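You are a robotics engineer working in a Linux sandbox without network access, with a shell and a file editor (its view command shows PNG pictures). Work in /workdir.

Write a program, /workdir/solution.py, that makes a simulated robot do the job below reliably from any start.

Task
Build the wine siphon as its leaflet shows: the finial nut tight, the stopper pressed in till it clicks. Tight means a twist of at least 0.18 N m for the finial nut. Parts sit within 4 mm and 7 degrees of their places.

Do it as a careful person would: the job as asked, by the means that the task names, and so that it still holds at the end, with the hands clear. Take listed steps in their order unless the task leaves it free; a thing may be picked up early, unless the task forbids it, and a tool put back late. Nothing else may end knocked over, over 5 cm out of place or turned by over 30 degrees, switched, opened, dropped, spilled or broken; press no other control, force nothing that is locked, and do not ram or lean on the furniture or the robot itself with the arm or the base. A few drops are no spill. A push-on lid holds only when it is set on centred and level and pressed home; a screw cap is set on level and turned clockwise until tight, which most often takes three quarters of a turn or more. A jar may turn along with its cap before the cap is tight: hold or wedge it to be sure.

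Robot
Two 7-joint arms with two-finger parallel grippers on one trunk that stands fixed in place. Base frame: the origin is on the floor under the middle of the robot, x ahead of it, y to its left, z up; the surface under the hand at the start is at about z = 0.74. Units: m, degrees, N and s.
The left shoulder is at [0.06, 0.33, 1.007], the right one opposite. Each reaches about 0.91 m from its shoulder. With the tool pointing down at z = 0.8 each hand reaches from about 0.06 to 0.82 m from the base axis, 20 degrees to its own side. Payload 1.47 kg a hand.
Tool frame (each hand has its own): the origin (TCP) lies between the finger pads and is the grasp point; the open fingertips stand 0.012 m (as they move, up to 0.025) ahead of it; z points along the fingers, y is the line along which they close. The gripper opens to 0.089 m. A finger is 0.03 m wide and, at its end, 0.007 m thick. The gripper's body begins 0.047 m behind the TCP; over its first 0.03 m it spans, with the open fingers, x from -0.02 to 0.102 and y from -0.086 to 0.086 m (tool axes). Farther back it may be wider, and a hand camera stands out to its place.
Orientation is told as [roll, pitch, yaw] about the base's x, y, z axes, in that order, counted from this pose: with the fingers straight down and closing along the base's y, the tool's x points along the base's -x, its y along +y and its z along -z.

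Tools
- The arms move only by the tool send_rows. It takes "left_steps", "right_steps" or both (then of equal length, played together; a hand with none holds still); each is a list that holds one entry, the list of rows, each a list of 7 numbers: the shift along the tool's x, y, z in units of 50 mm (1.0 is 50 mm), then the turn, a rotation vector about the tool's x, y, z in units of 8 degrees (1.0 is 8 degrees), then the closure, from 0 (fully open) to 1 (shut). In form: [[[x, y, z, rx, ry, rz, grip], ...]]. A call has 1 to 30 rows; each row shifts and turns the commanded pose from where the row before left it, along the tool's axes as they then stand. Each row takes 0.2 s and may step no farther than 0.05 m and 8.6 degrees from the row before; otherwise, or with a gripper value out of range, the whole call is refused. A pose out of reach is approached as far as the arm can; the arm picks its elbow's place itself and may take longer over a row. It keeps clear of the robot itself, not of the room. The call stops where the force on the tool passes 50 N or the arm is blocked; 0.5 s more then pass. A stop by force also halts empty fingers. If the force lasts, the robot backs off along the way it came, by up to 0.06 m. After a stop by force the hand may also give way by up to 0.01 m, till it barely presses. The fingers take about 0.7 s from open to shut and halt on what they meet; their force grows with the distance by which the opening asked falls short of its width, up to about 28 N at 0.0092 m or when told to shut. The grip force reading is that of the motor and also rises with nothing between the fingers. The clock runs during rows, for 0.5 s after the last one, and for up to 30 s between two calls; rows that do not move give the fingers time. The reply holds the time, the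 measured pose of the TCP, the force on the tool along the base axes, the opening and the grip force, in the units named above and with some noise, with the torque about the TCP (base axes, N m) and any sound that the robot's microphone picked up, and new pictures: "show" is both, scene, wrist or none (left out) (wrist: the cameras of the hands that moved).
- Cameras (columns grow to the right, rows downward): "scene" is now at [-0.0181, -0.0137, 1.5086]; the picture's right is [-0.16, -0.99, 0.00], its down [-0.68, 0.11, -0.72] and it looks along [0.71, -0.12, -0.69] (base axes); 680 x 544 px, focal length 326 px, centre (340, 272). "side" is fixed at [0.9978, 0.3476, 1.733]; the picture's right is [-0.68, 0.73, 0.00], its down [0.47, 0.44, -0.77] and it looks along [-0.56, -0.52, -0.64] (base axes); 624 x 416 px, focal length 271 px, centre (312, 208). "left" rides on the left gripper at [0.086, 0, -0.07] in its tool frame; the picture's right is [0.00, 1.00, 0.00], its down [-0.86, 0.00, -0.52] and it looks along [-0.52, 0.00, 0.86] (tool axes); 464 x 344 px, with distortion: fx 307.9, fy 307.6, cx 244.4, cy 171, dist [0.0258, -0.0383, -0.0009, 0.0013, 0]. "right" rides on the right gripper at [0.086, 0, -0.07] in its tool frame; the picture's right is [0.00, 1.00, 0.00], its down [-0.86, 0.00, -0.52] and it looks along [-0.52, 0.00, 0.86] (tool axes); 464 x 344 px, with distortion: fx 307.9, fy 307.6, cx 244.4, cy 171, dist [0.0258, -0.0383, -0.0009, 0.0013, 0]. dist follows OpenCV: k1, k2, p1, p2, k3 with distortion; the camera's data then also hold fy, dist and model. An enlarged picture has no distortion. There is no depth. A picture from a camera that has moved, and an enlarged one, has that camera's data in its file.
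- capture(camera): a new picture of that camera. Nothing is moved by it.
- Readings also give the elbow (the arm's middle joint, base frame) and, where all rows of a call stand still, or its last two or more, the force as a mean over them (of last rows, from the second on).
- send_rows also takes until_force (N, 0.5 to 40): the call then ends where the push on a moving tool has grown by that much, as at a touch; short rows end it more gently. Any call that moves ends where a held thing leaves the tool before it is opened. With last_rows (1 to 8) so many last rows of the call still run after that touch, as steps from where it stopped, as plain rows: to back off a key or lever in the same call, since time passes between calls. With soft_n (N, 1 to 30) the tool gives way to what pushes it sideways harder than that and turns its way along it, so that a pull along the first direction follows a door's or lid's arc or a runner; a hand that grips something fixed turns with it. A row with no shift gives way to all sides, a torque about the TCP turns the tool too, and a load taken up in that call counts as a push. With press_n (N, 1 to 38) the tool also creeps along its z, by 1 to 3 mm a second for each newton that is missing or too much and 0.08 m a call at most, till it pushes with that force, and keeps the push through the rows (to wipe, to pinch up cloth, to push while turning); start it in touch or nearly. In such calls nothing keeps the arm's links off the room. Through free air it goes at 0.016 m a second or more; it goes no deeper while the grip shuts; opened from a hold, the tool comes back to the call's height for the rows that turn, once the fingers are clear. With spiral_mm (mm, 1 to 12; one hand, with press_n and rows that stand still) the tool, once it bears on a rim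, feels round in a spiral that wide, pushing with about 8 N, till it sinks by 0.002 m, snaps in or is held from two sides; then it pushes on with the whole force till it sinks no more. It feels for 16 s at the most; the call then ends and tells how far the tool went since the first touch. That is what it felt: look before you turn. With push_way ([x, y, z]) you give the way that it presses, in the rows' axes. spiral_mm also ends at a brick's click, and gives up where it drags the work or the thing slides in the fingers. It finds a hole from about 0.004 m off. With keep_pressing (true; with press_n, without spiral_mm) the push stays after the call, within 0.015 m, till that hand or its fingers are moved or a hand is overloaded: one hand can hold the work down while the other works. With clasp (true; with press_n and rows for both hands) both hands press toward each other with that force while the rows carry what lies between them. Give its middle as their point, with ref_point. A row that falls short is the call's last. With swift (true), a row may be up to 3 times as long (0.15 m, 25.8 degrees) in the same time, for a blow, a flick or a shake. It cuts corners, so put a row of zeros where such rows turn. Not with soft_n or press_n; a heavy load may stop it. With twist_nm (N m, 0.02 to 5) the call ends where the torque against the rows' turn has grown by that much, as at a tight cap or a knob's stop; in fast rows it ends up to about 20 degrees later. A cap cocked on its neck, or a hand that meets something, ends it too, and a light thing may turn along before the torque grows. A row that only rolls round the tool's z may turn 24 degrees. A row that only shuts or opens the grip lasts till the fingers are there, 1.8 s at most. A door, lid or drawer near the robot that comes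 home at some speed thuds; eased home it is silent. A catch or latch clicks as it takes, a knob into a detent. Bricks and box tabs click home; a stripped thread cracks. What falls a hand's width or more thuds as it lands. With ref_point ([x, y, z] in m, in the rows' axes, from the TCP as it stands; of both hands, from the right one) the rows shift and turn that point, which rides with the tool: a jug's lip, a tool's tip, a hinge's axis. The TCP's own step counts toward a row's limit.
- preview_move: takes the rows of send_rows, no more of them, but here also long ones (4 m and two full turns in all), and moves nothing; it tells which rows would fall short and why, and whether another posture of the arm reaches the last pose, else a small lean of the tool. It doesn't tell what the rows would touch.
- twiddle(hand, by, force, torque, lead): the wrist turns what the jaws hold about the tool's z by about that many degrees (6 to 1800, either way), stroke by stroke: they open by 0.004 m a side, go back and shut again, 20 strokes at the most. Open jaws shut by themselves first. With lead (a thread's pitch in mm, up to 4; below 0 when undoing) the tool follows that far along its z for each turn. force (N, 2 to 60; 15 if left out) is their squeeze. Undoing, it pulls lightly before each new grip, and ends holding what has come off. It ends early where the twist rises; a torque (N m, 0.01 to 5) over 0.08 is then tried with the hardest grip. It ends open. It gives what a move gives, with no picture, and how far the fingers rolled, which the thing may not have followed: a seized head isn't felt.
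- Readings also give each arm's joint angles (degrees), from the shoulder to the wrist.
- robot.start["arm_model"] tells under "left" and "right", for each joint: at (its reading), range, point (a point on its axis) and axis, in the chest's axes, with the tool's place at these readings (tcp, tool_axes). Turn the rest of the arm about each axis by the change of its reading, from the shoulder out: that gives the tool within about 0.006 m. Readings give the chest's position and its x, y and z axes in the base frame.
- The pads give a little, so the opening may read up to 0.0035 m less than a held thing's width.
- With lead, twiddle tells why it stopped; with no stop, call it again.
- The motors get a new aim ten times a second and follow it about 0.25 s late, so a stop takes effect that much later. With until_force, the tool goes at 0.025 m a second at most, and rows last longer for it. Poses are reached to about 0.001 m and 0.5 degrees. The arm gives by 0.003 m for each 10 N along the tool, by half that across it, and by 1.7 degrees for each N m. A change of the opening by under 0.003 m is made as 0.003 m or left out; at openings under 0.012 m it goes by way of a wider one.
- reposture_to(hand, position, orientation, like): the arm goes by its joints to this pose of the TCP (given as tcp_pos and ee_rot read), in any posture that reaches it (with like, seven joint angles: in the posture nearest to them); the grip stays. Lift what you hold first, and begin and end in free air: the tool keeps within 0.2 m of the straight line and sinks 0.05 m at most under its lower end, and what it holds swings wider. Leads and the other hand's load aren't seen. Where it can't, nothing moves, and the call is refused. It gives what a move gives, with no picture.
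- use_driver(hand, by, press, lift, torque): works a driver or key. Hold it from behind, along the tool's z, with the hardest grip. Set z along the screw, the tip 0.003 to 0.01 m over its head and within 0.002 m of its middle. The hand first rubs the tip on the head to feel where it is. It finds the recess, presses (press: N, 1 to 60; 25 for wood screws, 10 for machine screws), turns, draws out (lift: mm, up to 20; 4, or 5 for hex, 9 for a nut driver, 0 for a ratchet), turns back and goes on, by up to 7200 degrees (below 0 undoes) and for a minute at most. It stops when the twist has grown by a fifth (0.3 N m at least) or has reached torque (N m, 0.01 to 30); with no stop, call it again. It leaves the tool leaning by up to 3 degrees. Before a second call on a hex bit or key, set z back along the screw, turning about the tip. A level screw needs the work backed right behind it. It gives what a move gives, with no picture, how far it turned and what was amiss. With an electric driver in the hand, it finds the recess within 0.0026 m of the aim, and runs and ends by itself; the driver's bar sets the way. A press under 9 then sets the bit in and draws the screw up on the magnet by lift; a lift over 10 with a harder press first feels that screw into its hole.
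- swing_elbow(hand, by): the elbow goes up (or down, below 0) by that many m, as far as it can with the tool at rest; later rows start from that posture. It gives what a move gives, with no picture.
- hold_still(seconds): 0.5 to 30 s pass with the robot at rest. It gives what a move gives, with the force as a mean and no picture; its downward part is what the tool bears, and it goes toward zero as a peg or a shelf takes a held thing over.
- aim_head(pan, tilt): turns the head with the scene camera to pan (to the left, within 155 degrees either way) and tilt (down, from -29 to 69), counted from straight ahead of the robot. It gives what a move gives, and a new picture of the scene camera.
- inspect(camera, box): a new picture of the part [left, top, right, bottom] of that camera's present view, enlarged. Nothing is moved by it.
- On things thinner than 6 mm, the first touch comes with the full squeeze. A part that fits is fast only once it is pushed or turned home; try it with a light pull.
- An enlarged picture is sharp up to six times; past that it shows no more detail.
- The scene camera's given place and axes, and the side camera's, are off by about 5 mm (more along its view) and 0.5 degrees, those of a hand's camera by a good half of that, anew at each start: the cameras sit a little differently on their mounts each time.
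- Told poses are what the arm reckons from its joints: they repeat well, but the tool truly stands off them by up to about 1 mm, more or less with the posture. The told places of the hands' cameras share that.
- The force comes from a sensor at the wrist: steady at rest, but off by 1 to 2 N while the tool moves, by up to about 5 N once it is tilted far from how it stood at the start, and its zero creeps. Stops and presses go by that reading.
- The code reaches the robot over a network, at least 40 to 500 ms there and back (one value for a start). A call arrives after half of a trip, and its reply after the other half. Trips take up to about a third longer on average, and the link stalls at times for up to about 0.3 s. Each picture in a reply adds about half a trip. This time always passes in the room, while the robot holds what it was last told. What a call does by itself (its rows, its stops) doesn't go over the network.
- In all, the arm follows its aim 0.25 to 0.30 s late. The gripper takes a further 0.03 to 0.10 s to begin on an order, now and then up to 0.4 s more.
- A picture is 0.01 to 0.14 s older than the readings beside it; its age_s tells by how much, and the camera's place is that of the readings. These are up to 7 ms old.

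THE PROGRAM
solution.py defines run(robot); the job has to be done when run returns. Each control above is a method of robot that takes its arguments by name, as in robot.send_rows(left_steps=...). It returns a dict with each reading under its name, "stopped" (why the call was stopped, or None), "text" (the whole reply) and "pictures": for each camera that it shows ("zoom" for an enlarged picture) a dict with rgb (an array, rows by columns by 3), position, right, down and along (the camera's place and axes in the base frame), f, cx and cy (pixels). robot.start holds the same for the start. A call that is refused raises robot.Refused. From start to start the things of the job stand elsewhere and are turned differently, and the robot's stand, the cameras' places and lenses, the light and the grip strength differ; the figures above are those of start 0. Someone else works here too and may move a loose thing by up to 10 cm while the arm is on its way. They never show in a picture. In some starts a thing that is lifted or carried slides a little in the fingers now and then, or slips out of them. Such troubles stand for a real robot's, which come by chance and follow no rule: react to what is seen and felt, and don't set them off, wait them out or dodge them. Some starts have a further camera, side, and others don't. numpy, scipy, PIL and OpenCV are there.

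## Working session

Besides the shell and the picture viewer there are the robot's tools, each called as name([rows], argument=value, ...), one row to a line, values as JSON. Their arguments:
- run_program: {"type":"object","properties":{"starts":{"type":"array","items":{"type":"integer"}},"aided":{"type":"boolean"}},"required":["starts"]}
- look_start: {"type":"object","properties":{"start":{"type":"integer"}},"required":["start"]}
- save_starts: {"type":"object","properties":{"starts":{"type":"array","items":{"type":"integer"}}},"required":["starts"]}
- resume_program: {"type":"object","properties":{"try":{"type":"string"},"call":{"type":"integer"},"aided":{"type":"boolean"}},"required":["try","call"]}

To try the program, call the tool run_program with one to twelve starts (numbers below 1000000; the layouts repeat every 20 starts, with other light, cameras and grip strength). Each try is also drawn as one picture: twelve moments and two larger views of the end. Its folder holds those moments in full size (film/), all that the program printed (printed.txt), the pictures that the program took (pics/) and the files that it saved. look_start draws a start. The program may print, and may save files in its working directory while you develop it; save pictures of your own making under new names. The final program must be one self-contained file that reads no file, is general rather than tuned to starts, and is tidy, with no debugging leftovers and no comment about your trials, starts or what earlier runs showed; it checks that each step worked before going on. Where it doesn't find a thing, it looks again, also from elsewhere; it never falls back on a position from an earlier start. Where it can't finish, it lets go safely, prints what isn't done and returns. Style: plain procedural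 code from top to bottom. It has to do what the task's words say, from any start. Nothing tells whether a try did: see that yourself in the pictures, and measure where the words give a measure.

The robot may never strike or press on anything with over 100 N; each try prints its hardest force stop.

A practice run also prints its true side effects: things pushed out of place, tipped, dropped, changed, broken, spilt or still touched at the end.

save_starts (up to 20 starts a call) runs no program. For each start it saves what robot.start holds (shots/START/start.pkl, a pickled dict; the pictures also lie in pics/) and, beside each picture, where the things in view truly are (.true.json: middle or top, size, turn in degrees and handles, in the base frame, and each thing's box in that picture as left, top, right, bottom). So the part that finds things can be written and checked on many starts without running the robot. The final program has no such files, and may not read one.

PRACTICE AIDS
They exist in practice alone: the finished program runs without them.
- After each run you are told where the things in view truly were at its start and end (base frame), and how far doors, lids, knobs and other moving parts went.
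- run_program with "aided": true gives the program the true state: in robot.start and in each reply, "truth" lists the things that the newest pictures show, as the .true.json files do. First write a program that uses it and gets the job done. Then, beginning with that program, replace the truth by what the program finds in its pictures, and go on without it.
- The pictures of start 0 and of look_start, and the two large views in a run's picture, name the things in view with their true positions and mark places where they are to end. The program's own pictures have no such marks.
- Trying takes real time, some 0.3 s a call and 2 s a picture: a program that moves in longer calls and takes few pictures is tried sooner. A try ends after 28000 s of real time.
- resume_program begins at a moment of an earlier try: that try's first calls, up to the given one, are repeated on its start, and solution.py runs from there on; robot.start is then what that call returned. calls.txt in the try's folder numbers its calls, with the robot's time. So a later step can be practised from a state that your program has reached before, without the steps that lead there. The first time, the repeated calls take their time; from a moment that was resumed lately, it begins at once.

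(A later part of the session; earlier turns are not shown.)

```bash
cd /workdir/dev; cat src/00_head.py src/10_shapes.py src/20_vision.py
```

```text
"""Builds the wine siphon, part by part in the order of its leaflet.

The hand cameras find each part by the outline of its shape. A part is looked at again just
before it is taken, measured in the fingers together with its seat, lowered by feel, and
looked at once more after it is let go.
"""
import itertools
import math

import cv2
import numpy as np
from numpy.lib.stride_tricks import sliding_window_view
from scipy import fft
from scipy.spatial.transform import Rotation


class Trouble(Exception):
    """A step has not worked."""


TABLE = 0.74
SIDE = {'left': 1, 'right': -1}
STATE = {}      # the robot, its newest reply, the table's tint and what else stands on it
ARMS = {}       # for each hand: its commanded pose, its grip, its camera's offset and what it holds
PLACES = {}     # for each thing that stands somewhere: its pose as last seen
RIDERS = {'foot': [], 'holder': []}     # the parts that are built, and those that wait in the holder
LOST = set()    # the things that are no longer where they were seen
RANDOM = np.random.default_rng(1)


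# ---------------------------------------------------------------- poses

def turn(x=0.0, y=0.0, z=0.0):
    """The rotation by a rotation vector given in degrees."""
    return Rotation.from_rotvec([x, y, z], degrees=True).as_matrix()


def pose(place=(0, 0, 0), axes=np.eye(3)):
    matrix = np.eye(4)
    matrix[:3, :3], matrix[:3, 3] = axes, place
    return matrix


def carry(where, points):
    return np.asarray(points) @ where[:3, :3].T + where[:3, 3]


def heading(vector):
    return math.degrees(math.atan2(vector[1], vector[0]))


def angle_between(a, b):
    return math.degrees(math.atan2(np.linalg.norm(np.cross(a, b)), np.dot(a, b)))


def wrap(angle, period=360):
    return (angle + period / 2) % period - period / 2


def tool_pose(stance):
    """A stance is x, y, z, yaw and pitch; with pitch above 0 the camera's side is the low one."""
    return pose(stance[:3], turn(z=stance[3]) @ turn(y=-stance[4]) @ np.diag([-1.0, 1.0, -1.0]))


def raised(stance, by):
    return np.asarray(stance) + [0, 0, by, 0, 0]


# ---------------------------------------------------------------- shapes (given in mm, kept in m)

def loft(rings):
    """A mesh through equally long rings: its edges (two ends, two face normals) and its triangles."""
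    here = np.array(rings, float) / 1000
    onward = np.roll(here, -1, axis=1)
    normals = np.cross(onward[1:] - here[:-1], here[1:] - onward[:-1])
    normals /= np.linalg.norm(normals, axis=2, keepdims=True) + 1e-18
    edges = [np.stack([here[:-1], here[1:], normals, np.roll(normals, 1, axis=1)], axis=2),
             np.stack([here[1:-1], onward[1:-1], normals[:-1], normals[1:]], axis=2)]
    if np.allclose(here[0], here[-1]):
        edges.append(np.stack([here[0], onward[0], normals[-1], normals[0]], axis=1))
    faces = [np.stack([here[:-1], onward[:-1], onward[1:]], axis=2),
             np.stack([here[:-1], onward[1:], here[1:]], axis=2)]
    return np.concatenate([e.reshape(-1, 4, 3) for e in edges]), np.concatenate(faces).reshape(-1, 3, 3)


def ring(outline, z):
    return np.column_stack([outline, np.full(len(outline), z)])


def rectangle(a, b):
    return np.array([[a, b], [-a, b], [-a, -b], [a, -b]], float)


def solid(outline, profile, at=(0, 0)):
    """The outline, scaled and raised by each pair of the profile."""
    return loft([ring(outline * scale + at, z) for scale, z in profile])


def slab(outline, bottom, top, at=(0, 0)):
    return solid(outline, [(0, bottom), (1, bottom), (1, top), (0, top)], at)


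def sleeve(outline, outer, inner, bottom, top, at=(0, 0)):
    return solid(outline, [(outer, bottom), (outer, top), (inner, top), (inner, bottom), (outer, bottom)], at)


def joined(*meshes):
    return np.concatenate([m[0] for m in meshes]), np.concatenate([m[1] for m in meshes])


def placed(mesh, where):
    edges = np.concatenate([carry(where, mesh[0][:, :2]), mesh[0][:, 2:] @ where[:3, :3].T], axis=1)
    return edges, carry(where, mesh[1])


SQUARE = rectangle(1, 1)
ROUND = 1.003 * np.array([[math.cos(a), math.sin(a)] for a in np.arange(32) * math.pi / 16])
BLADE = np.array([(50.9, 11.7), (40.8, 12.9), (37.9, 26.7), (26, 18.8), (16.2, 23.7)])
PLATE = [ring(rectangle(55 - inset, 95 - inset), z)
         for inset, z in ((2.7, 0), (0.3, 2.5), (0.3, 13.5), (0.6, 14.7), (1.5, 15.6), (2.7, 16))]
SHAPES = {
    'foot': joined(loft([PLATE[0] * [0, 0, 1], *PLATE, PLATE[-1] * [0, 0, 1]]),
                   sleeve(ROUND, 33.6, 30.3, 16, 19, (0, 40)), sleeve(SQUARE, 12.8, 7.35, 16, 56, (0, -50))),
    'holder': joined(slab(rectangle(35, 117), 0, 5), slab(15 * SQUARE, 5, 40, (0, -92.3)),
                     slab(15.3 * SQUARE, 5, 14, (0, -44.3)), slab(18 * SQUARE, 5, 40, (0, 2.5)),
                     slab(28 * SQUARE, 5, 55.6, (0, 82.3))),
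    'dish': solid(ROUND, [(0, 0), (29, 0), (29, 14), (25.8, 14), (25.8, 4), (0, 4)]),
    'cup': solid(ROUND, [(0, 0), (19, 0), (23, 47.6), (20, 47.6), (16, 4), (0, 4)]),
    'post': joined(solid(SQUARE, [(0, 0), (5, 0), (7, 2), (7, 101), (5, 101), (5, 120.5), (3, 124), (0, 124)]),
                   solid(ROUND, [(0, 124), (3, 124), (3, 133.5), (2, 135), (0, 135)])),
    'arm': joined(sleeve(SQUARE, 11.9, 5.5, 0, 12), slab(rectangle(22.8, 6), 0, 12, (34.7, 0)),
                  sleeve(ROUND, 33, 26, 0, 12, (90, 0))),
    'leaf': joined(sleeve(SQUARE, 11.9, 5.7, 0, 12),
                   slab(np.array([(61.7, 0), *BLADE, (10.5, 0), *BLADE[::-1] * [1, -1]]) - [30, 0], 0, 2.8, (30, 0))),
    'nut': solid(ROUND, [(0, 0), (9, 0), (9, 11.2), (13.2, 14.1), (13.2, 25.3), (3, 35.2), (0, 35.2)]),
    'cork': solid(ROUND, [(24.5, 0), (24.5, 8), (30, 8), (30, 18), (21, 18), (21, 0), (24.5, 0)]),
    'flask': solid(ROUND, [(0, 0), (4.5, 0), (7, 12), (20, 35), (20, 49.5), (27.5, 50), (34, 60), (38.3, 70),
                           (39.8, 80), (38.3, 90), (35, 100), (27.5, 110), (19.5, 120), (15.5, 127), (15.5, 154),
                           (12.4, 154), (12.4, 127), (0, 127)]),
    'tube': solid(ROUND, [(0, 0), (6.5, 0), (10.4, 5), (10.4, 70), (16, 70), (16, 82), (8.35, 82), (8.35, 60),
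                          (0, 60)]),
    'stopper': solid(ROUND, [(0, 0), (6.5, 0), (7.9, 1.5), (7.9, 9), (13, 9), (13, 22.3), (12.6, 23.7),
                             (11.7, 24.6), (10.3, 25), (0, 25)]),
}
IN_HOLDER = {'post': pose([0, -0.0923, 0.005]), 'stopper': pose([0, -0.0443, 0.005]),
             'tube': pose([0, 0.0025, 0.005]), 'flask': pose([0, 0.0823, 0.0057])}
RESTS = {'dish': [0], 'cup': [0, 85], 'post': [0, 90], 'arm': [0], 'leaf': [0], 'nut': [0, 90, 70], 'cork': [0],
         'flask': [0, 63], 'tube': [0, 86], 'stopper': [0, 90, 180]}      # the tilts at which a part comes to rest
TOPPLING = ('post', 'flask', 'tube')
PERIODS = {'foot': 360, 'holder': 360, 'arm': 360, 'leaf': 360, 'post': 90}
TINTS = {'dish': (0.08, -0.09, 0.2), 'nut': (0.07, -0.23, 0.1), 'leaf': (-0.15, -0.11, 0.1),
         'cup': (-0.03, 0, 0.08), 'cork': (-0.01, -0.03, 0.08)}
# Weights for the logarithms of red, green and blue, whose sum is about 1 higher on a part than on wood.
COLOURS = {'dish': (4, 0, -2), 'cup': (-3, 4, 3), 'post': (-5, 0, 3), 'arm': (-5, 0, 3), 'leaf': (-5, 6, -1),
           'nut': (1, 3, -4), 'cork': (1, 4, -2), 'flask': (-3, 3, -1), 'tube': (-3, 0, 3), 'stopper': (2, -3, 1)}

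# In the leaflet's order: what a part goes into, where it enters, how deep it goes, how far above that it may
# come to rest in the fingers (all in mm) and the push that it may take (N). The arm's weight leans the post a little.
SEATS = {'dish': ('foot', (0, 40, 19), 3, 1.4, 3), 'cup': ('dish', (0, 0, 14), 10, 2.8, 3),
         'post': ('foot', (0, -50, 56), 40, 3.5, 10), 'arm': ('foot', (0, -49.7, 151), 34, 3.5, 10),
         'leaf': ('foot', (0, -48.7, 151), 22, 5.6, 8), 'nut': ('foot', (0, -48.6, 151), 3.5, 2.2, 3),
         'cork': ('arm', (90, 0, 12), 8, 2.5, 3), 'flask': ('cork', (0, 0, 18), 50, 3.5, 6),
         'tube': ('flask', (0, 0, 154), 70, 3.5, 6), 'stopper': ('tube', (0, 0, 82), 7.3, 2.5, 6)}
SEAT_YAWS = {'arm': 90, 'leaf': -90}
DROOPS = {'arm': pose([0, 0, 0.001], turn(y=4.2)), 'leaf': pose([0, 0, 0.004], turn(y=13))}    # until the nut is tight
MAY_LEAN = {'dish': 2.4, 'arm': 9, 'leaf': 20}
PLAY = {'cork': 0.0012, 'flask': 0.0007, 'tube': 0.0015, 'stopper': 0.0015}
THREAD = 0.0062

# Where the pads take a part (x, z), how low they may come, its width there and the opening around it (mm).
GRIPS = {'dish': (0, 9.5, 5, 58, 76), 'cup': (0, 42, 28, 45, 66), 'post': (0, 92, 60, 14, 34),
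         'arm': (35, 7, 2, 12, 32), 'leaf': (0, 8.5, 4.5, 24, 44), 'nut': (0, 19.7, 2.5, 27, 46),
         'cork': (0, 14, 10, 60, 78), 'flask': (0, 144, 132, 31, 52), 'tube': (0, 77, 71.5, 32, 48),
         'stopper': (0, 18, 11.5, 26, 40)}

WIDEST = 0.0888
POSTURE = [25, -45, -25, 134, -16, 86, -130]
LOOKOUTS = [[(0.33, 0.33, 0.28), (0.33, 0.1, 0.28), (0.5, 0.1, 0.32), (0.5, 0.33, 0.32)],
            [(0.42, 0.48, 0.32), (0.42, 0.21, 0.32), (0.58, 0.21, 0.34), (0.56, 0.46, 0.34)]]
SEEN = 0.35     # the share of a thing's edges that has to show for it to count as seen


def finger_reach(gap):
    """How far the fingertips stand ahead of the TCP at this opening."""
    return float(np.interp(gap, [0, 0.013, 0.026, 0.044, 0.062, 0.076, WIDEST],
                           [0.0245, 0.0255, 0.0255, 0.024, 0.0211, 0.0176, 0.0127]))


def finger_mesh(gap, whole=True):
    """Both fingers in the tool's frame: pad, plate and rib, and if whole the knuckle too."""
    tip, inside = finger_reach(gap) * 1000, gap * 500
    layers = [(15.3, 1.4, 41, 2.1, 0, 2.4), (15.9, 0, 41, 2.7, 2.4, 6.9), (7.5, 10.5, 53, 1, 6.9, 14)]
    pieces = []
    for half, front, back, bevel, near, far in layers + whole * [(13, 38, 66, 1, 2, 30)]:
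        outline = np.array([(half, tip - back), (half, tip - front - bevel), (half - bevel, tip - front),
                            (bevel - half, tip - front), (-half, tip - front - bevel), (-half, tip - back)])
        middle = outline.mean(axis=0)
        pieces += [slab(outline - middle, inside + near, inside + far, middle),
                   slab(outline - middle, -inside - far, -inside - near, middle)]
    return placed(joined(*pieces), pose(axes=turn(x=90)))


# ---------------------------------------------------------------- measuring in pictures

def softened(rgb):
    return cv2.GaussianBlur(np.sqrt(rgb.astype(np.float32) + 8) * 16, (0, 0), 0.9)


def edge_field(image):
    """For each pixel the doubled direction across an edge, at length 1 on a clear one."""
    gx, gy = (cv2.Sobel(image, cv2.CV_32F, *order, scale=1 / 8) for order in ((1, 0), (0, 1)))
    field = np.dstack([(gx * gx - gy * gy).sum(axis=2), 2 * (gx * gy).sum(axis=2)])
    return field / (cv2.dilate(np.linalg.norm(field, axis=2), np.ones((5, 5))) + 12)[..., None]


def view_of(picture, hand, tool, gap):
    camera = pose(picture['position'], np.column_stack([picture['right'], picture['down'], picture['along']]))
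    image = softened(picture['rgb'])
    return dict(camera=camera @ ARMS[hand]['mount'], f=picture['f'], image=image, field=edge_field(image),
                centre=np.array([picture['cx'], picture['cy']]) - 0.5, rgb=picture['rgb'], hand=hand, tool=tool,
                fingers=carry(tool, finger_mesh(gap)[1]))


def project(view, points):
    inside = (np.asarray(points) - view['camera'][:3, 3]) @ view['camera'][:3, :3]
    return inside[..., :2] / np.maximum(inside[..., 2:], 1e-3) * view['f'] + view['centre']


def in_frame(view, pixels):
    return np.all((pixels > 4) & (pixels < np.array(view['rgb'].shape[1::-1]) - 5), axis=-1)


def read_off(image, pixels):
    return cv2.remap(image, pixels.astype(np.float32), None, cv2.INTER_LINEAR)


def hidden(points, faces, eye):
    a, b, c = (faces[:, k] - eye for k in range(3))
    normals = np.cross(b - a, c - a)
    depths = (normals * a).sum(axis=1)
    front = depths < -1e-14
    a, b, c, rays = a[front], b[front], c[front], points - eye
    inside = (rays @ np.cross(a, b).T <= 0) & (rays @ np.cross(b, c).T <= 0) & (rays @ np.cross(c, a).T <= 0)
    return (inside & (depths[front] > rays @ normals[front].T * 0.995)).any(axis=1)


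def outline_points(mesh, eye, spacing, others, creases=True):
    """Points on the edges of a mesh that show from eye, and the edges' directions, with the mesh on their right."""
    edges, faces = mesh
    towards = eye - (edges[:, 0] + edges[:, 1]) / 2
    first, second = ((towards * edges[:, k]).sum(axis=1) > 0 for k in (2, 3))
    sharp = creases & ((edges[:, 2] * edges[:, 3]).sum(axis=1) < 0.8)
    edges = np.where(first[:, None, None], edges[:, :2], edges[:, 1::-1])[(first != second) | (sharp & first & second)]
    lengths = np.linalg.norm(edges[:, 1] - edges[:, 0], axis=1)
    ends = np.cumsum(lengths)
    spacing = max(spacing, ends[-1] / 600)
    wanted = np.arange(spacing / 2, ends[-1], spacing)
    which = np.searchsorted(ends, wanted)
    directions = (edges[which, 1] - edges[which, 0]) / lengths[which, None]
    points = edges[which, 1] - directions * (ends[which] - wanted)[:, None]
    shown = ~hidden(points, np.concatenate([faces, *others]), eye)
    return points[shown], directions[shown]


def expected_edges(view, mesh, frame, others, creases):
    """Where a mesh's edges fall in a view, their normals, and how they shift as the frame moves or grows."""
    eye = view['camera'][:3, 3]
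    spacing = 3 * np.linalg.norm(frame[:3, 3] - eye) / view['f']
    points, directions = outline_points(mesh, eye, spacing, [*others, view['fingers']], creases)
    kept = in_frame(view, project(view, points))
    points, directions = points[kept], directions[kept]
    pixels = project(view, points)
    normals = (project(view, points + 1e-4 * directions) - pixels) @ [[0, 1], [-1, 0]]
    normals /= np.linalg.norm(normals, axis=1, keepdims=True) + 1e-12
    motions = [axis / 1000 for axis in frame[:3, :3].T]
    motions += [np.cross(axis, points - frame[:3, 3]) * math.radians(1) for axis in frame[:3, :3].T]
    motions += [(points - frame[:3, 3]) / 100]
    shifts = np.stack([(project(view, points + 0.01 * m) - pixels) * 100 for m in motions])
    return pixels, normals, shifts


def doubled(normals):
    return np.stack([normals[:, 0] ** 2 - normals[:, 1] ** 2, 2 * normals[:, 0] * normals[:, 1]], axis=1)


def best_offset(sights, spread):
    """A coarse search within the spread for the offset that lays most edges on edges."""
    parents = np.zeros((1, 6))
    for blur, scale, count in ((2.5, 1, 1200), (1.3, 0.22, 800), (1.0, 0.07, 300)):
        trials = parents[RANDOM.integers(len(parents), size=count)] + RANDOM.normal(size=(count, 6)) * scale
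        trials[:len(parents)] = parents
        score, used = 0, 0
        for view, (pixels, normals, shifts) in sights:
            some = slice(None, None, 1 + len(pixels) // 120)
            moved = pixels[some] + np.tensordot(trials * spread, shifts[:6, some], 1)
            field = cv2.GaussianBlur(view['field'], (0, 0), blur) * (0.6 + 0.6 * blur)
            score = score + (read_off(field, moved) * doubled(normals[some])).sum(axis=(1, 2))
            used += len(pixels[some])
        score = score / used - 0.004 * (trials ** 2 * (spread > 0)).sum(axis=1)
        parents = trials[np.argsort(-score)[:12]]
    return parents[0] * spread


def edge_misses(view, pixels, normals, reach):
    """How far along each normal the nearest clear edge lies, how strong it is, and how much it brightens."""
    steps = np.arange(-reach - 2, reach + 2.1, 0.5)
    line = pixels[:, None] + steps[:, None] * normals[:, None]
    aside = (normals @ [[0, 1], [-1, 0]])[:, None]
    profile = sum(read_off(view['image'], line + k * aside) for k in (-1.5, 0, 1.5)) / 3
    slope = np.linalg.norm(profile[:, 4:] - profile[:, :-4], axis=2) / 2
    before, here, after = slope[:, :-2], slope[:, 1:-1], slope[:, 2:]
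    merit = np.sqrt(here) * np.exp(-(steps[3:-3] / reach) ** 2) * ((here >= before) & (here > after))
    at = np.arange(len(pixels)), merit.argmax(axis=1)
    between = 0.25 * (before[at] - after[at]) / np.minimum(before[at] - 2 * here[at] + after[at], -1e-6)
    behind, ahead = (profile[at[0], at[1] + k].sum(axis=1) for k in (0, 6))
    return (steps[3:-3][at[1]] + np.clip(between, -0.5, 0.5), here[at] * (merit[at] > 0),
            (ahead - behind) / (ahead + behind + 1))


def fit(views, mesh, guess, spread, others=(), frame=None, creases=True, size=0.015):
    """The pose near guess at which the mesh's edges lie on those in the views, and the share that do.

    spread is how far it may be off: three shifts (mm) and three turns (degrees) in the frame's axes.
    The mesh's size may be off by the share size, and bright areas may bleed into dark ones.
    """
    spread = np.array([*spread, size * 100], float)
    frame = pose(guess[:3, 3]) if frame is None else frame
    offset, where, share = np.zeros(7), guess, 0.0
    for reach in (None, 3.5, 2.5, 2):
        middle = pose(carry(frame, offset[:3] / 1000), frame[:3, :3])
        there = placed(mesh, where)
        there[0][:, :2] += (there[0][:, :2] - middle[:3, 3]) * offset[6] / 100
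        there[1][:] += (there[1] - middle[:3, 3]) * offset[6] / 100
        sights = [(view, expected_edges(view, there, middle, others, creases)) for view in views]
        sights = [sight for sight in sights if len(sight[1][0]) >= 12]
        if not sights:
            return guess, 0.0
        if reach is None:
            offset[:6] = best_offset(sights, spread[:6])
        else:
            rows, misses, weights, clear = [], [], [], []
            for view, (pixels, normals, shifts) in sights:
                miss, strength, rise = edge_misses(view, pixels, normals, reach)
                rows.append(np.column_stack([(shifts * normals).sum(axis=2).T * spread, 0.5 * rise]))
                misses.append(miss + 0.7 * rise)
                weights.append(strength ** 2 / (strength ** 2 + 16) * min(1, 60 / len(miss)))
                agrees = read_off(view['field'], (pixels + miss[:, None] * normals)[None])[0] * doubled(normals)
                clear.append(np.clip(agrees.sum(axis=1) * 2, 0, 1))
            rows, misses, weights = np.vstack(rows), np.concatenate(misses), np.concatenate(weights)
            step, pull = np.zeros(8), np.r_[offset / np.maximum(spread, 1e-9), 0]
            for _ in range(6):
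                trust = 2 * weights / (1 + ((misses - rows @ step) / (0.3 * reach)) ** 2)
                step = np.linalg.solve(rows.T * trust @ rows + np.eye(8), rows.T @ (trust * misses) - pull)
            share = float(np.mean(np.concatenate(clear) * np.exp(-((misses - rows @ step) / 1.6) ** 2)))
            offset = offset + step[:7] * spread
        where = frame @ pose(offset[:3] / 1000, turn(*offset[3:6])) @ np.linalg.inv(frame) @ guess
    return where, share


def shift_camera(hand, views, by):
    ARMS[hand]['mount'] = ARMS[hand]['mount'] @ by
    for view in views:
        view['camera'] = view['camera'] @ by


def calibrate(hand, views):
    """Corrects the told place of a hand's camera by where its open fingers show in the views."""
    seen = [dict(view, camera=np.linalg.inv(view['tool']) @ view['camera'], fingers=np.zeros((0, 3, 3)))
            for view in views]
    camera = seen[0]['camera']
    fits = [fit(seen, finger_mesh(WIDEST, False), pose(camera[:3, 2] * depth), (2.5, 2.5, 4, 0.15, 0.15, 0.15),
                frame=camera, creases=False, size=0) for depth in (-0.006, 0, 0.006)]
    found, share = max(fits, key=lambda result: result[1])
    if share > 0.45:
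        shift_camera(hand, views, np.linalg.inv(camera) @ np.linalg.inv(found) @ camera)
    note('mount', hand, round(share, 2), (ARMS[hand]['mount'][:3, 3] * 1000).round(1))
```

```bash
cd /workdir/dev; cat src/25_find.py
```

```text
# ---------------------------------------------------------------- finding things on the table

CELL = 0.002
GRID = (432, 720)
CORNER = np.array([0.1, -0.8])
CELLS = np.stack(np.meshgrid(*map(np.arange, GRID), indexing='ij'), axis=2) * CELL + CORNER


def disc(radius):
    return cv2.getStructuringElement(cv2.MORPH_ELLIPSE, (2 * radius + 1, 2 * radius + 1))


def grown(mask, radius):
    return cv2.dilate(mask.astype(np.uint8), disc(radius)) > 0


def painted(shape, triangles):
    mask = np.zeros(shape, np.uint8)
    for triangle in np.clip(triangles, -3000, 3000).round().astype(np.int32):
        cv2.fillConvexPoly(mask, triangle, 1)
    return mask


def footprint(mesh):
    """The cells under a mesh, its holes included."""
    mask = painted(GRID, ((mesh[1][..., :2] - CORNER) / CELL)[..., ::-1])
    outlines, _ = cv2.findContours(mask, cv2.RETR_EXTERNAL, cv2.CHAIN_APPROX_SIMPLE)
    return cv2.drawContours(mask, outlines, -1, 1, -1) > 0


def from_above(view, level, left_out=()):
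    """The view laid flat on a level over the table, and the cells that it shows past what is left out."""
    eye, height = view['camera'][:3, 3], TABLE + level
    lens = np.array([[view['f'], 0, view['centre'][0]], [0, view['f'], view['centre'][1]], [0, 0, 1]])
    warp = lens @ view['camera'][:3, :3].T @ np.column_stack([[0, CELL, 0], [CELL, 0, 0], [*CORNER, height] - eye])
    covered = painted(view['rgb'].shape[:2], project(view, np.concatenate([view['fingers'], *left_out])))
    clear = cv2.erode(255 - 255 * covered, disc(5), borderValue=0)
    smooth = cv2.GaussianBlur(view['image'], (0, 0), max(0.3, 0.4 * CELL * view['f'] / (eye[2] - height) - 0.5))
    image, shown = (cv2.warpPerspective(layer, warp, GRID[::-1], flags=cv2.INTER_LINEAR | cv2.WARP_INVERSE_MAP)
                    for layer in (smooth, clear))
    near = np.hypot(*(CELLS - eye[:2]).T).T < 1.7 * (eye[2] - height)
    return np.maximum(image, 1), (shown > 250) & near


def edge_map(views, level):
    total, count = np.zeros((*GRID, 2), np.float32), np.full(GRID, 0.5, np.float32)
    for view in views:
        image, shown = from_above(view, level)
        total += edge_field(image) * shown[..., None]
        count += shown
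    return cv2.GaussianBlur(total / count[..., None], (0, 0), 0.7)


def tint(image):
    return np.log(image[..., ::2] / image[..., 1:2])


def wood_tint(views):
    """The tint of the table's top, as it shows around the foot."""
    plate = footprint(placed(SHAPES['foot'], PLACES['foot']))
    around = grown(plate, 25) & ~grown(plate, 10)
    flat = [from_above(view, 0) for view in views]
    return np.median(np.concatenate([tint(image[shown & around]) for image, shown in flat]), axis=0)


def bare_wood(views):
    """The cells where some view shows the table's top: smooth, wide and of its tint."""
    bare = np.zeros(GRID, bool)
    for view in views:
        image, shown = from_above(view, 0)
        slope = sum((cv2.Sobel(image, cv2.CV_32F, *order, scale=1 / 8) ** 2).sum(axis=2) for order in ((1, 0), (0, 1)))
        calm, tints, wood = shown & (slope < 90), tint(cv2.blur(image, (3, 3))), STATE['wood']
        for _ in range(3):
            alike = calm & (np.linalg.norm(tints - wood, axis=2) < 0.05)
            wood = np.median(tints[alike], axis=0) if alike.any() else wood
        alike = cv2.morphologyEx(alike.astype(np.uint8), cv2.MORPH_OPEN, disc(1))
        _, labels, stats, _ = cv2.connectedComponentsWithStats(alike, connectivity=4)
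        bare |= (labels > 0) & (stats[labels, cv2.CC_STAT_AREA] > 500)
    return bare


def proposals(views, mesh, period, region, bare=None):
    """Likely poses of a mesh that stands on the table: its outline shows, with bare wood around it."""
    points, directions = outline_points(mesh, np.array([0.001, 0.002, 5]), CELL / 2, [])
    flat = abs(directions[:, 2]) < 0.5
    level = np.median(points[flat, 2])
    kept = flat & (abs(points[:, 2] - level) < 0.0055)
    layers = [(edge_map(views, level).view(np.complex64)[..., 0], points[kept] @ [1, 1j, 0],
               (directions[kept] @ [1, 1j, 0]) ** 2 / kept.sum(), 2)]
    if bare is not None:
        under = footprint(placed(mesh, pose([0.5, 0, 0])))
        around = grown(under, 12) & ~grown(under, 6)
        weights = 0.2 * around / around.sum() - 0.2 * under / under.sum()
        layers.append((bare.astype(np.float32), CELLS[weights != 0] @ [1, 1j] - 0.5, weights[weights != 0], 0))
    spectra = [fft.fft2(layer[0]) for layer in layers]
    best, best_yaw = np.full(GRID, -1, np.float32), np.zeros(GRID)
    for yaw in np.arange(0, math.radians(period or 1), 0.006 / abs(points[:, :2]).max()):
        product = 0
        for spectrum, (_, places, weights, spin) in zip(spectra, layers):
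            template = np.zeros(GRID, np.complex64)
            at = np.round(places * np.exp(1j * yaw) / -CELL)
            np.add.at(template, (at.real.astype(int), at.imag.astype(int)), weights * np.exp(1j * spin * yaw))
            product = product + spectrum * fft.fft2(template)
        score = fft.ifft2(product).real
        best_yaw[score > best] = math.degrees(yaw)
        best = np.maximum(best, score)
    best[~region] = -1
    found = []
    for _ in range(3):
        cell = np.unravel_index(best.argmax(), GRID)
        found.append((pose([*CELLS[cell], TABLE], turn(z=best_yaw[cell])), best[cell]))
        cv2.circle(best, (int(cell[1]), int(cell[0])), 10, -1, -1)
    return found


def best_views(views, mesh, count=4):
    """The views that show most of the mesh from nearest."""
    points = mesh[0][:, 0]
    merits = []
    for view in views:
        eye = view['camera'][:3, 3]
        shown = (in_frame(view, project(view, points)) & ~hidden(points, view['fingers'], eye)).mean()
        merits.append((shown > 0.4) * shown ** 2 / np.linalg.norm(points.mean(axis=0) - eye))
    return [views[k] for k in np.argsort(merits)[::-1][:count] if merits[k] > 0]


def colour_miss(views, name, mesh):
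    """How far the colour inside the mesh's outline lies outside of what the part shows."""
    if name not in TINTS:
        return 0
    misses = []
    for view in views:
        inside, fingers = (painted(view['rgb'].shape[:2], project(view, faces)) for faces in (mesh[1], view['fingers']))
        if (inside > fingers).any():
            shade = np.median(tint(view['image'][inside > fingers]), axis=0) - STATE['wood']
            misses.append(np.linalg.norm(shade - TINTS[name][:2]) - TINTS[name][2])
    return max(0, min(misses, default=0))


def scenery(*without):
    return [placed(SHAPES[name], where) for name, where in PLACES.items() if name not in without]


def with_riders(name):
    """The shape of a thing together with the parts that it carries."""
    return joined(SHAPES[name], *(placed(SHAPES[part], np.linalg.inv(PLACES[name]) @ PLACES[part])
                                  for part in RIDERS.get(name, ())))


def record(name, where):
    for part in RIDERS.get(name, ()):
        PLACES[part] = where @ np.linalg.inv(PLACES[name]) @ PLACES[part]
    PLACES[name] = where


def unlist(name):
    for riders in RIDERS.values():
        riders[:] = [part for part in riders if part != name]


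def find(name, views, bare, region=True, least=0.3):
    """Searches the views for a thing on the table, in each way that it can rest, and records its place."""
    others = scenery(name, *RIDERS.get(name, ()))
    region = np.broadcast_to(region, GRID) & ~grown(sum(map(footprint, others), np.zeros(GRID)), 2)
    results = []
    for rest in [pose(), *[resting(name, turn(y=90))] * (name == 'nut')]:
        shape = placed(with_riders(name), rest)
        period = PERIODS.get(name, 0) if abs(rest[2, 2]) > 0.9 else 360
        for guess, score in proposals(views, shape, period, region, bare):
            for flip in range(0, max(period, 1), 180):
                start = guess @ pose(axes=turn(z=flip))
                near = best_views(views, placed(shape, start))
                spread = (3, 3, 0, 0, 0, (period > 0) * 0.3 / abs(shape[1][..., :2]).max())
                where, share = fit(near, shape, start, spread, [mesh[1] for mesh in others])
                share -= 2 * colour_miss(near, name, placed(shape, where))
                results.append((share + score, share, where @ rest))
    _, share, where = max(results, key=lambda result: result[0])
    note('find', name, [np.round(r[:2], 2).tolist() for r in sorted(results, key=lambda r: -r[0])[:3]], where[:3, 3].round(4))
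    if share > least:
        record(name, where)
        unlist(name)
    return share > least


def calibrate_depth(hand, views):
    """Slides a hand's camera along its axis until the things that it shows stand on the table."""
    views, slides = [view for view in views if view['hand'] == hand], []
    for name in ('foot', 'holder', 'cork', 'arm', 'leaf', 'dish'):
        others = [mesh[1] for mesh in scenery(name)]
        for view in best_views(views, placed(SHAPES[name], PLACES[name])):
            where, share = fit([view], SHAPES[name], PLACES[name], (4, 4, 5, 0.3, 0.3, 1), others, size=0)
            slides += [(TABLE - where[2, 3]) / view['camera'][2, 2]] * (share > 0.5) * (2 if name == 'foot' else 1)
    shift_camera(hand, views, pose([0, 0, np.median([0, *slides])]))
    note('depth', hand, (np.sort(slides) * 1000).round(1))


# ---------------------------------------------------------------- finding a part that has fallen

VOXEL = 0.004
TILE = 64       # the width in voxels of the patch that is searched at a time
TILES = list(itertools.product((0.4, 0.62, 0.8), np.arange(-0.66, 0.7, 0.22)))


def middle_of(name):
    return (SHAPES[name][1].min(axis=(0, 1)) + SHAPES[name][1].max(axis=(0, 1))) / 2


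def centre_of(name, where):
    return carry(where, middle_of(name))


def resting(name, axes):
    """The pose of a part that is turned so, with its middle over the origin and its lowest point at height 0."""
    return pose([*(axes @ -middle_of(name))[:2], -(SHAPES[name][1] @ axes[2]).min()], axes)


def attitudes(name):
    """Ways in which a part may lie, so close together that its outline changes little from one to the next."""
    step = min(15, math.degrees(0.022 / np.ptp(SHAPES[name][1], axis=(0, 1)).max()))
    if name in DROOPS:
        slants = [turn(), *(turn(z=way) @ turn(y=14) @ turn(z=-way) for way in range(0, 360, 60))]
        return [turn(z=yaw) @ slant for yaw in np.arange(0, 360, step) for slant in slants]
    tilts = [*RESTS[name], *np.arange(step, min(max(RESTS[name]) + 31, 170), step)]
    return [turn(z=yaw) @ turn(y=tilt) for tilt in tilts
            for yaw in np.arange(0, 360, step / max(math.sin(math.radians(tilt)), 0.01))]


def tilt_of(where):
    return angle_between(where[:3, 2], [0, 0, 1])


def novel(view, name):
    """The view without the edges of known things, and with the way towards more of a part's colour on each edge."""
    signal = np.log(view['image']) @ np.float32(COLOURS[name])
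    contrast = np.dstack([cv2.Sobel(signal, cv2.CV_32F, *order, scale=1 / 8) for order in ((1, 0), (0, 1))])
    contrast /= (cv2.dilate(np.linalg.norm(contrast, axis=2), np.ones((5, 5))) + 0.08)[..., None]
    unknown = 1 - grown(painted(signal.shape, project(view, view['fingers'])), 2).astype(np.uint8)
    for mesh in scenery(name):
        for pixel in project(view, outline_points(mesh, view['camera'][:3, 3], 0.002, [])[0]).clip(-9, 9999):
            cv2.circle(unknown, pixel.round().astype(int).tolist(), 2, 0, -1)
    return dict(view, field=view['field'] * unknown[..., None], contrast=contrast * unknown[..., None])


def silhouette(view, mesh, spacing, others=()):
    """Points on the silhouette of a mesh, and weights that read off the contrast and the edge field there."""
    points, directions = outline_points(mesh, view['camera'][:3, 3], spacing, others, creases=False)
    inward = (project(view, points + 1e-4 * directions) - project(view, points)) @ [1j, -1]
    weights = np.column_stack([inward, 0.5 * inward ** 2 / (abs(inward) + 1e-9)]).conj() / (abs(inward).sum() + 1e-9)
    return points, weights.astype(np.complex64)


def evidence(view, blur):
    return cv2.GaussianBlur(np.dstack([view['contrast'], view['field']]), (0, 0), blur) * max(blur, 1)


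def fallen_proposals(name, views, place):
    """Likely poses of a part around a place, on the table or on what stands there, with their scores."""
    reach = math.ceil(np.linalg.norm(SHAPES[name][1] - middle_of(name), axis=2).max() / VOXEL) + 1
    steps = (np.arange(TILE + 2 * reach) - TILE // 2 - reach) * VOXEL
    ground = np.stack(np.meshgrid(steps, steps, indexing='ij'), axis=2) + place
    spots = ground[reach:-reach, reach:-reach]
    support = cv2.dilate(known_heights(name), disc(reach))[cells_under(spots.reshape(-1, 2))].reshape(TILE, TILE)
    levels = np.arange(0, support.max() + 0.005, 2 * VOXEL)
    prior = -0.03 * (levels > 0)[:, None, None] - (levels[:, None, None] > support + 0.005)
    volumes = []
    for view in views:
        fields = evidence(view, 2.5) / len(views)
        volume = np.stack([read_off(fields, project(view, np.dstack([ground, np.full(ground.shape[:2], height)])))
                           for height in TABLE + VOXEL * np.arange(2 * len(levels) + 2 * reach)])
        volume = np.moveaxis(volume.view(np.complex64), 3, 0).copy()
        volumes.append(sliding_window_view(volume, (2, 2 * len(levels), TILE, TILE))[0, ..., ::2, :, :])
    found = []
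    for axes in attitudes(name):
        where, score = pose([*place, TABLE]) @ resting(name, axes), prior
        mesh = placed(SHAPES[name], where)
        for view, volume in zip(views, volumes):
            points, weights = silhouette(view, mesh, reach * VOXEL / 6)
            x, y, z = (np.round((points - [*place, TABLE]) / VOXEL).astype(int) + [reach, reach, 0]).T
            score = score + np.tensordot(weights, volume[z, x, y], 2).real
        level, *cell = np.unravel_index(score.argmax(), score.shape)
        found.append((score.max(), pose([*(spots[tuple(cell)] - place), levels[level]]) @ where))
    return found


def fit_fallen(name, views, where, spreads):
    """Measures a part near a pose. Gives how well it shows there, and its pose."""
    near, others = best_views(views, placed(SHAPES[name], where)), [mesh[1] for mesh in scenery(name)]
    for spread in spreads:
        where, merit = fit(near, SHAPES[name], where, spread, others, pose(centre_of(name, where)), size=0.007)
    for view in near:
        points, weights = silhouette(view, placed(SHAPES[name], where), 0.002, others)
        if len(points):
            fields = read_off(evidence(view, 0.5), project(view, points)[None]).view(np.complex64)
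            merit += (fields * weights).real.sum() / len(near)
    return merit, where


def find_fallen(name, views, places, guesses=()):
    """Searches the views for a part at the guessed poses and, however it lies, near the places. Records its pose."""
    views, heights, proposed = [novel(view, name) for view in views], cv2.erode(known_heights(name), disc(1)), []
    for place in places:
        near = best_views(views, placed(SHAPES[name], pose([*place, TABLE])), 3)
        proposed += fallen_proposals(name, near, place) if near else []
    proposed = [where for _, where in sorted(proposed, key=lambda proposal: -proposal[0])]
    stable = [where for where in proposed if round(tilt_of(where)) in RESTS[name]]
    results = [(merit + 0.25, where) for guess in guesses
               for merit, where in [fit_fallen(name, views, guess, [(1.5, 1.5, 0.5, 1, 1, 3)])]]
    for starts, bonus, spreads in ((stable[:8], 0.15, [(3, 3, 1.5, 0.3, 0.3, 6), (1, 1, 1, 0.3, 0.3, 2)]),
                                   (proposed[:16], 0, [(3, 3, 4, 6, 6, 6), (1, 1, 2, 3, 3, 3)])):
        for merit, where in (fit_fallen(name, views, start, spreads) for start in starts):
            under, _ = outline_points(placed(SHAPES[name], where), where[:3, 3] - [0.001, 0.002, 5], 0.002, [])
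            buried = np.clip(TABLE + heights[cells_under(under)] - under[:, 2] - 0.002, 0, 0.008).mean()
            over = carry(where, SHAPES[name][1])[..., 2].min() - TABLE
            results.append((merit + bonus - 300 * buried, pose([0, 0, -over * (over < 0.002)]) @ where))
    merit, where = max(results, key=lambda result: result[0], default=(0, None))
    note('fallen', name, [(round(float(r[0]), 2), centre_of(name, r[1]).round(3).tolist(), round(tilt_of(r[1]))) for r in sorted(results, key=lambda r: -r[0])[:2]], [round(float(r[0]), 2) for r in results[:len(guesses)]])
    if merit > 0.75:
        PLACES[name] = where
        unlist(name)
    return merit > 0.75


# ---------------------------------------------------------------- what stands in the way

def foreign_heights(views, bare):
    """Heights for all that is no part of the siphon, and the cells free of it. Deep things rise like leaflets."""
    known = np.concatenate([mesh[1] for mesh in scenery()])
    shown, past = (np.any([from_above(view, 0, left_out)[1] for view in views], axis=0) for left_out in ((), [known]))
    front = np.median(bare.argmax(axis=0)[bare.any(axis=0)]).astype(int)
    left = GRID[1] - np.median(bare[front:front + 150, ::-1].argmax(axis=1)).astype(int)
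    foreign = (~grown(bare, 1) & (past | ~shown) & ~grown(sum(map(footprint, scenery())), 4)).astype(np.uint8)
    foreign[:front], foreign[:, left:] = 0, 0
    foreign = cv2.morphologyEx(foreign, cv2.MORPH_OPEN, disc(4))
    foreign = cv2.morphologyEx(foreign, cv2.MORPH_CLOSE, np.ones((1, 41)))
    wide = cv2.morphologyEx(foreign, cv2.MORPH_OPEN, np.ones((1, 91)))
    foreign |= np.maximum.accumulate(wide, axis=0)
    depth = np.zeros(GRID, np.float32)
    for row in range(1, GRID[0]):
        depth[row] = (depth[row - 1] + CELL) * foreign[row]
    free = grown(bare | (sum(map(footprint, scenery())) > 0), 5) & (foreign == 0)
    return np.clip(2.7 * depth, 0.055, 0.28) * foreign, free


def known_heights(*without):
    heights = np.zeros(GRID, np.float32)
    faces = np.concatenate([mesh[1] for mesh in scenery(*without)])
    faces = faces[np.cross(faces[:, 1] - faces[:, 0], faces[:, 2] - faces[:, 0])[:, 2] > 0]
    for face in faces[np.argsort(faces[..., 2].max(axis=1))]:
        corners = ((face[:, :2] - CORNER) / CELL)[:, ::-1].round().astype(np.int32)
        cv2.fillConvexPoly(heights, corners, face[:, 2].max() - TABLE)
    return heights


def height_map(*without):
    """How high things stand over the table: with a narrow, a middling and a wide margin around them."""
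    heights = np.maximum(known_heights(*without), STATE['foreign'])
    return [cv2.dilate(heights, disc(radius)) for radius in (1, 4, 10)]


def cells_under(points):
    return tuple(np.clip(((points[:, :2] - CORNER) / CELL).round().astype(int), 0, np.array(GRID) - 1).T)


def clearance(heights, points):
    return float((points[:, 2] - TABLE - heights[cells_under(points)]).min())


def box_points(spacing, *limits):
    """Points on the faces of a box, and of its mirror image across the gap. Given in mm, kept in m."""
    axes = [np.linspace(low, high, math.ceil((high - low) / spacing) + 1) for low, high in limits]
    points = np.stack(np.meshgrid(*axes), axis=3).reshape(-1, 3)
    points = points[((points == points.min(axis=0)) | (points == points.max(axis=0))).any(axis=1)]
    return np.vstack([points, points * [1, -1, 1]]) / 1000


def hand_points(gap):
    """The fingers and the rest of the hand, as points in the tool's frame."""
    tip, inside = finger_reach(gap) * 1000, gap * 500
    fingers = [box_points(5, (-15.5, 15.5), (inside, inside + 7), (tip - 40, tip)),
               box_points(5, (-8, 8), (inside + 7, inside + 14), (-40, tip - 10))]
    body = [box_points(9, (-13, 13), (inside, inside + 42), (-65, tip - 48)),
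            box_points(12, (-24, 34), (0, 54), (-110, -47)), box_points(12, (34, 110), (0, 20), (-100, -56)),
            box_points(14, (-58, 40), (0, 45), (-160, -84)), box_points(18, (-50, 50), (0, 50), (-290, -160))]
    return np.vstack(fingers), np.vstack(body)
```

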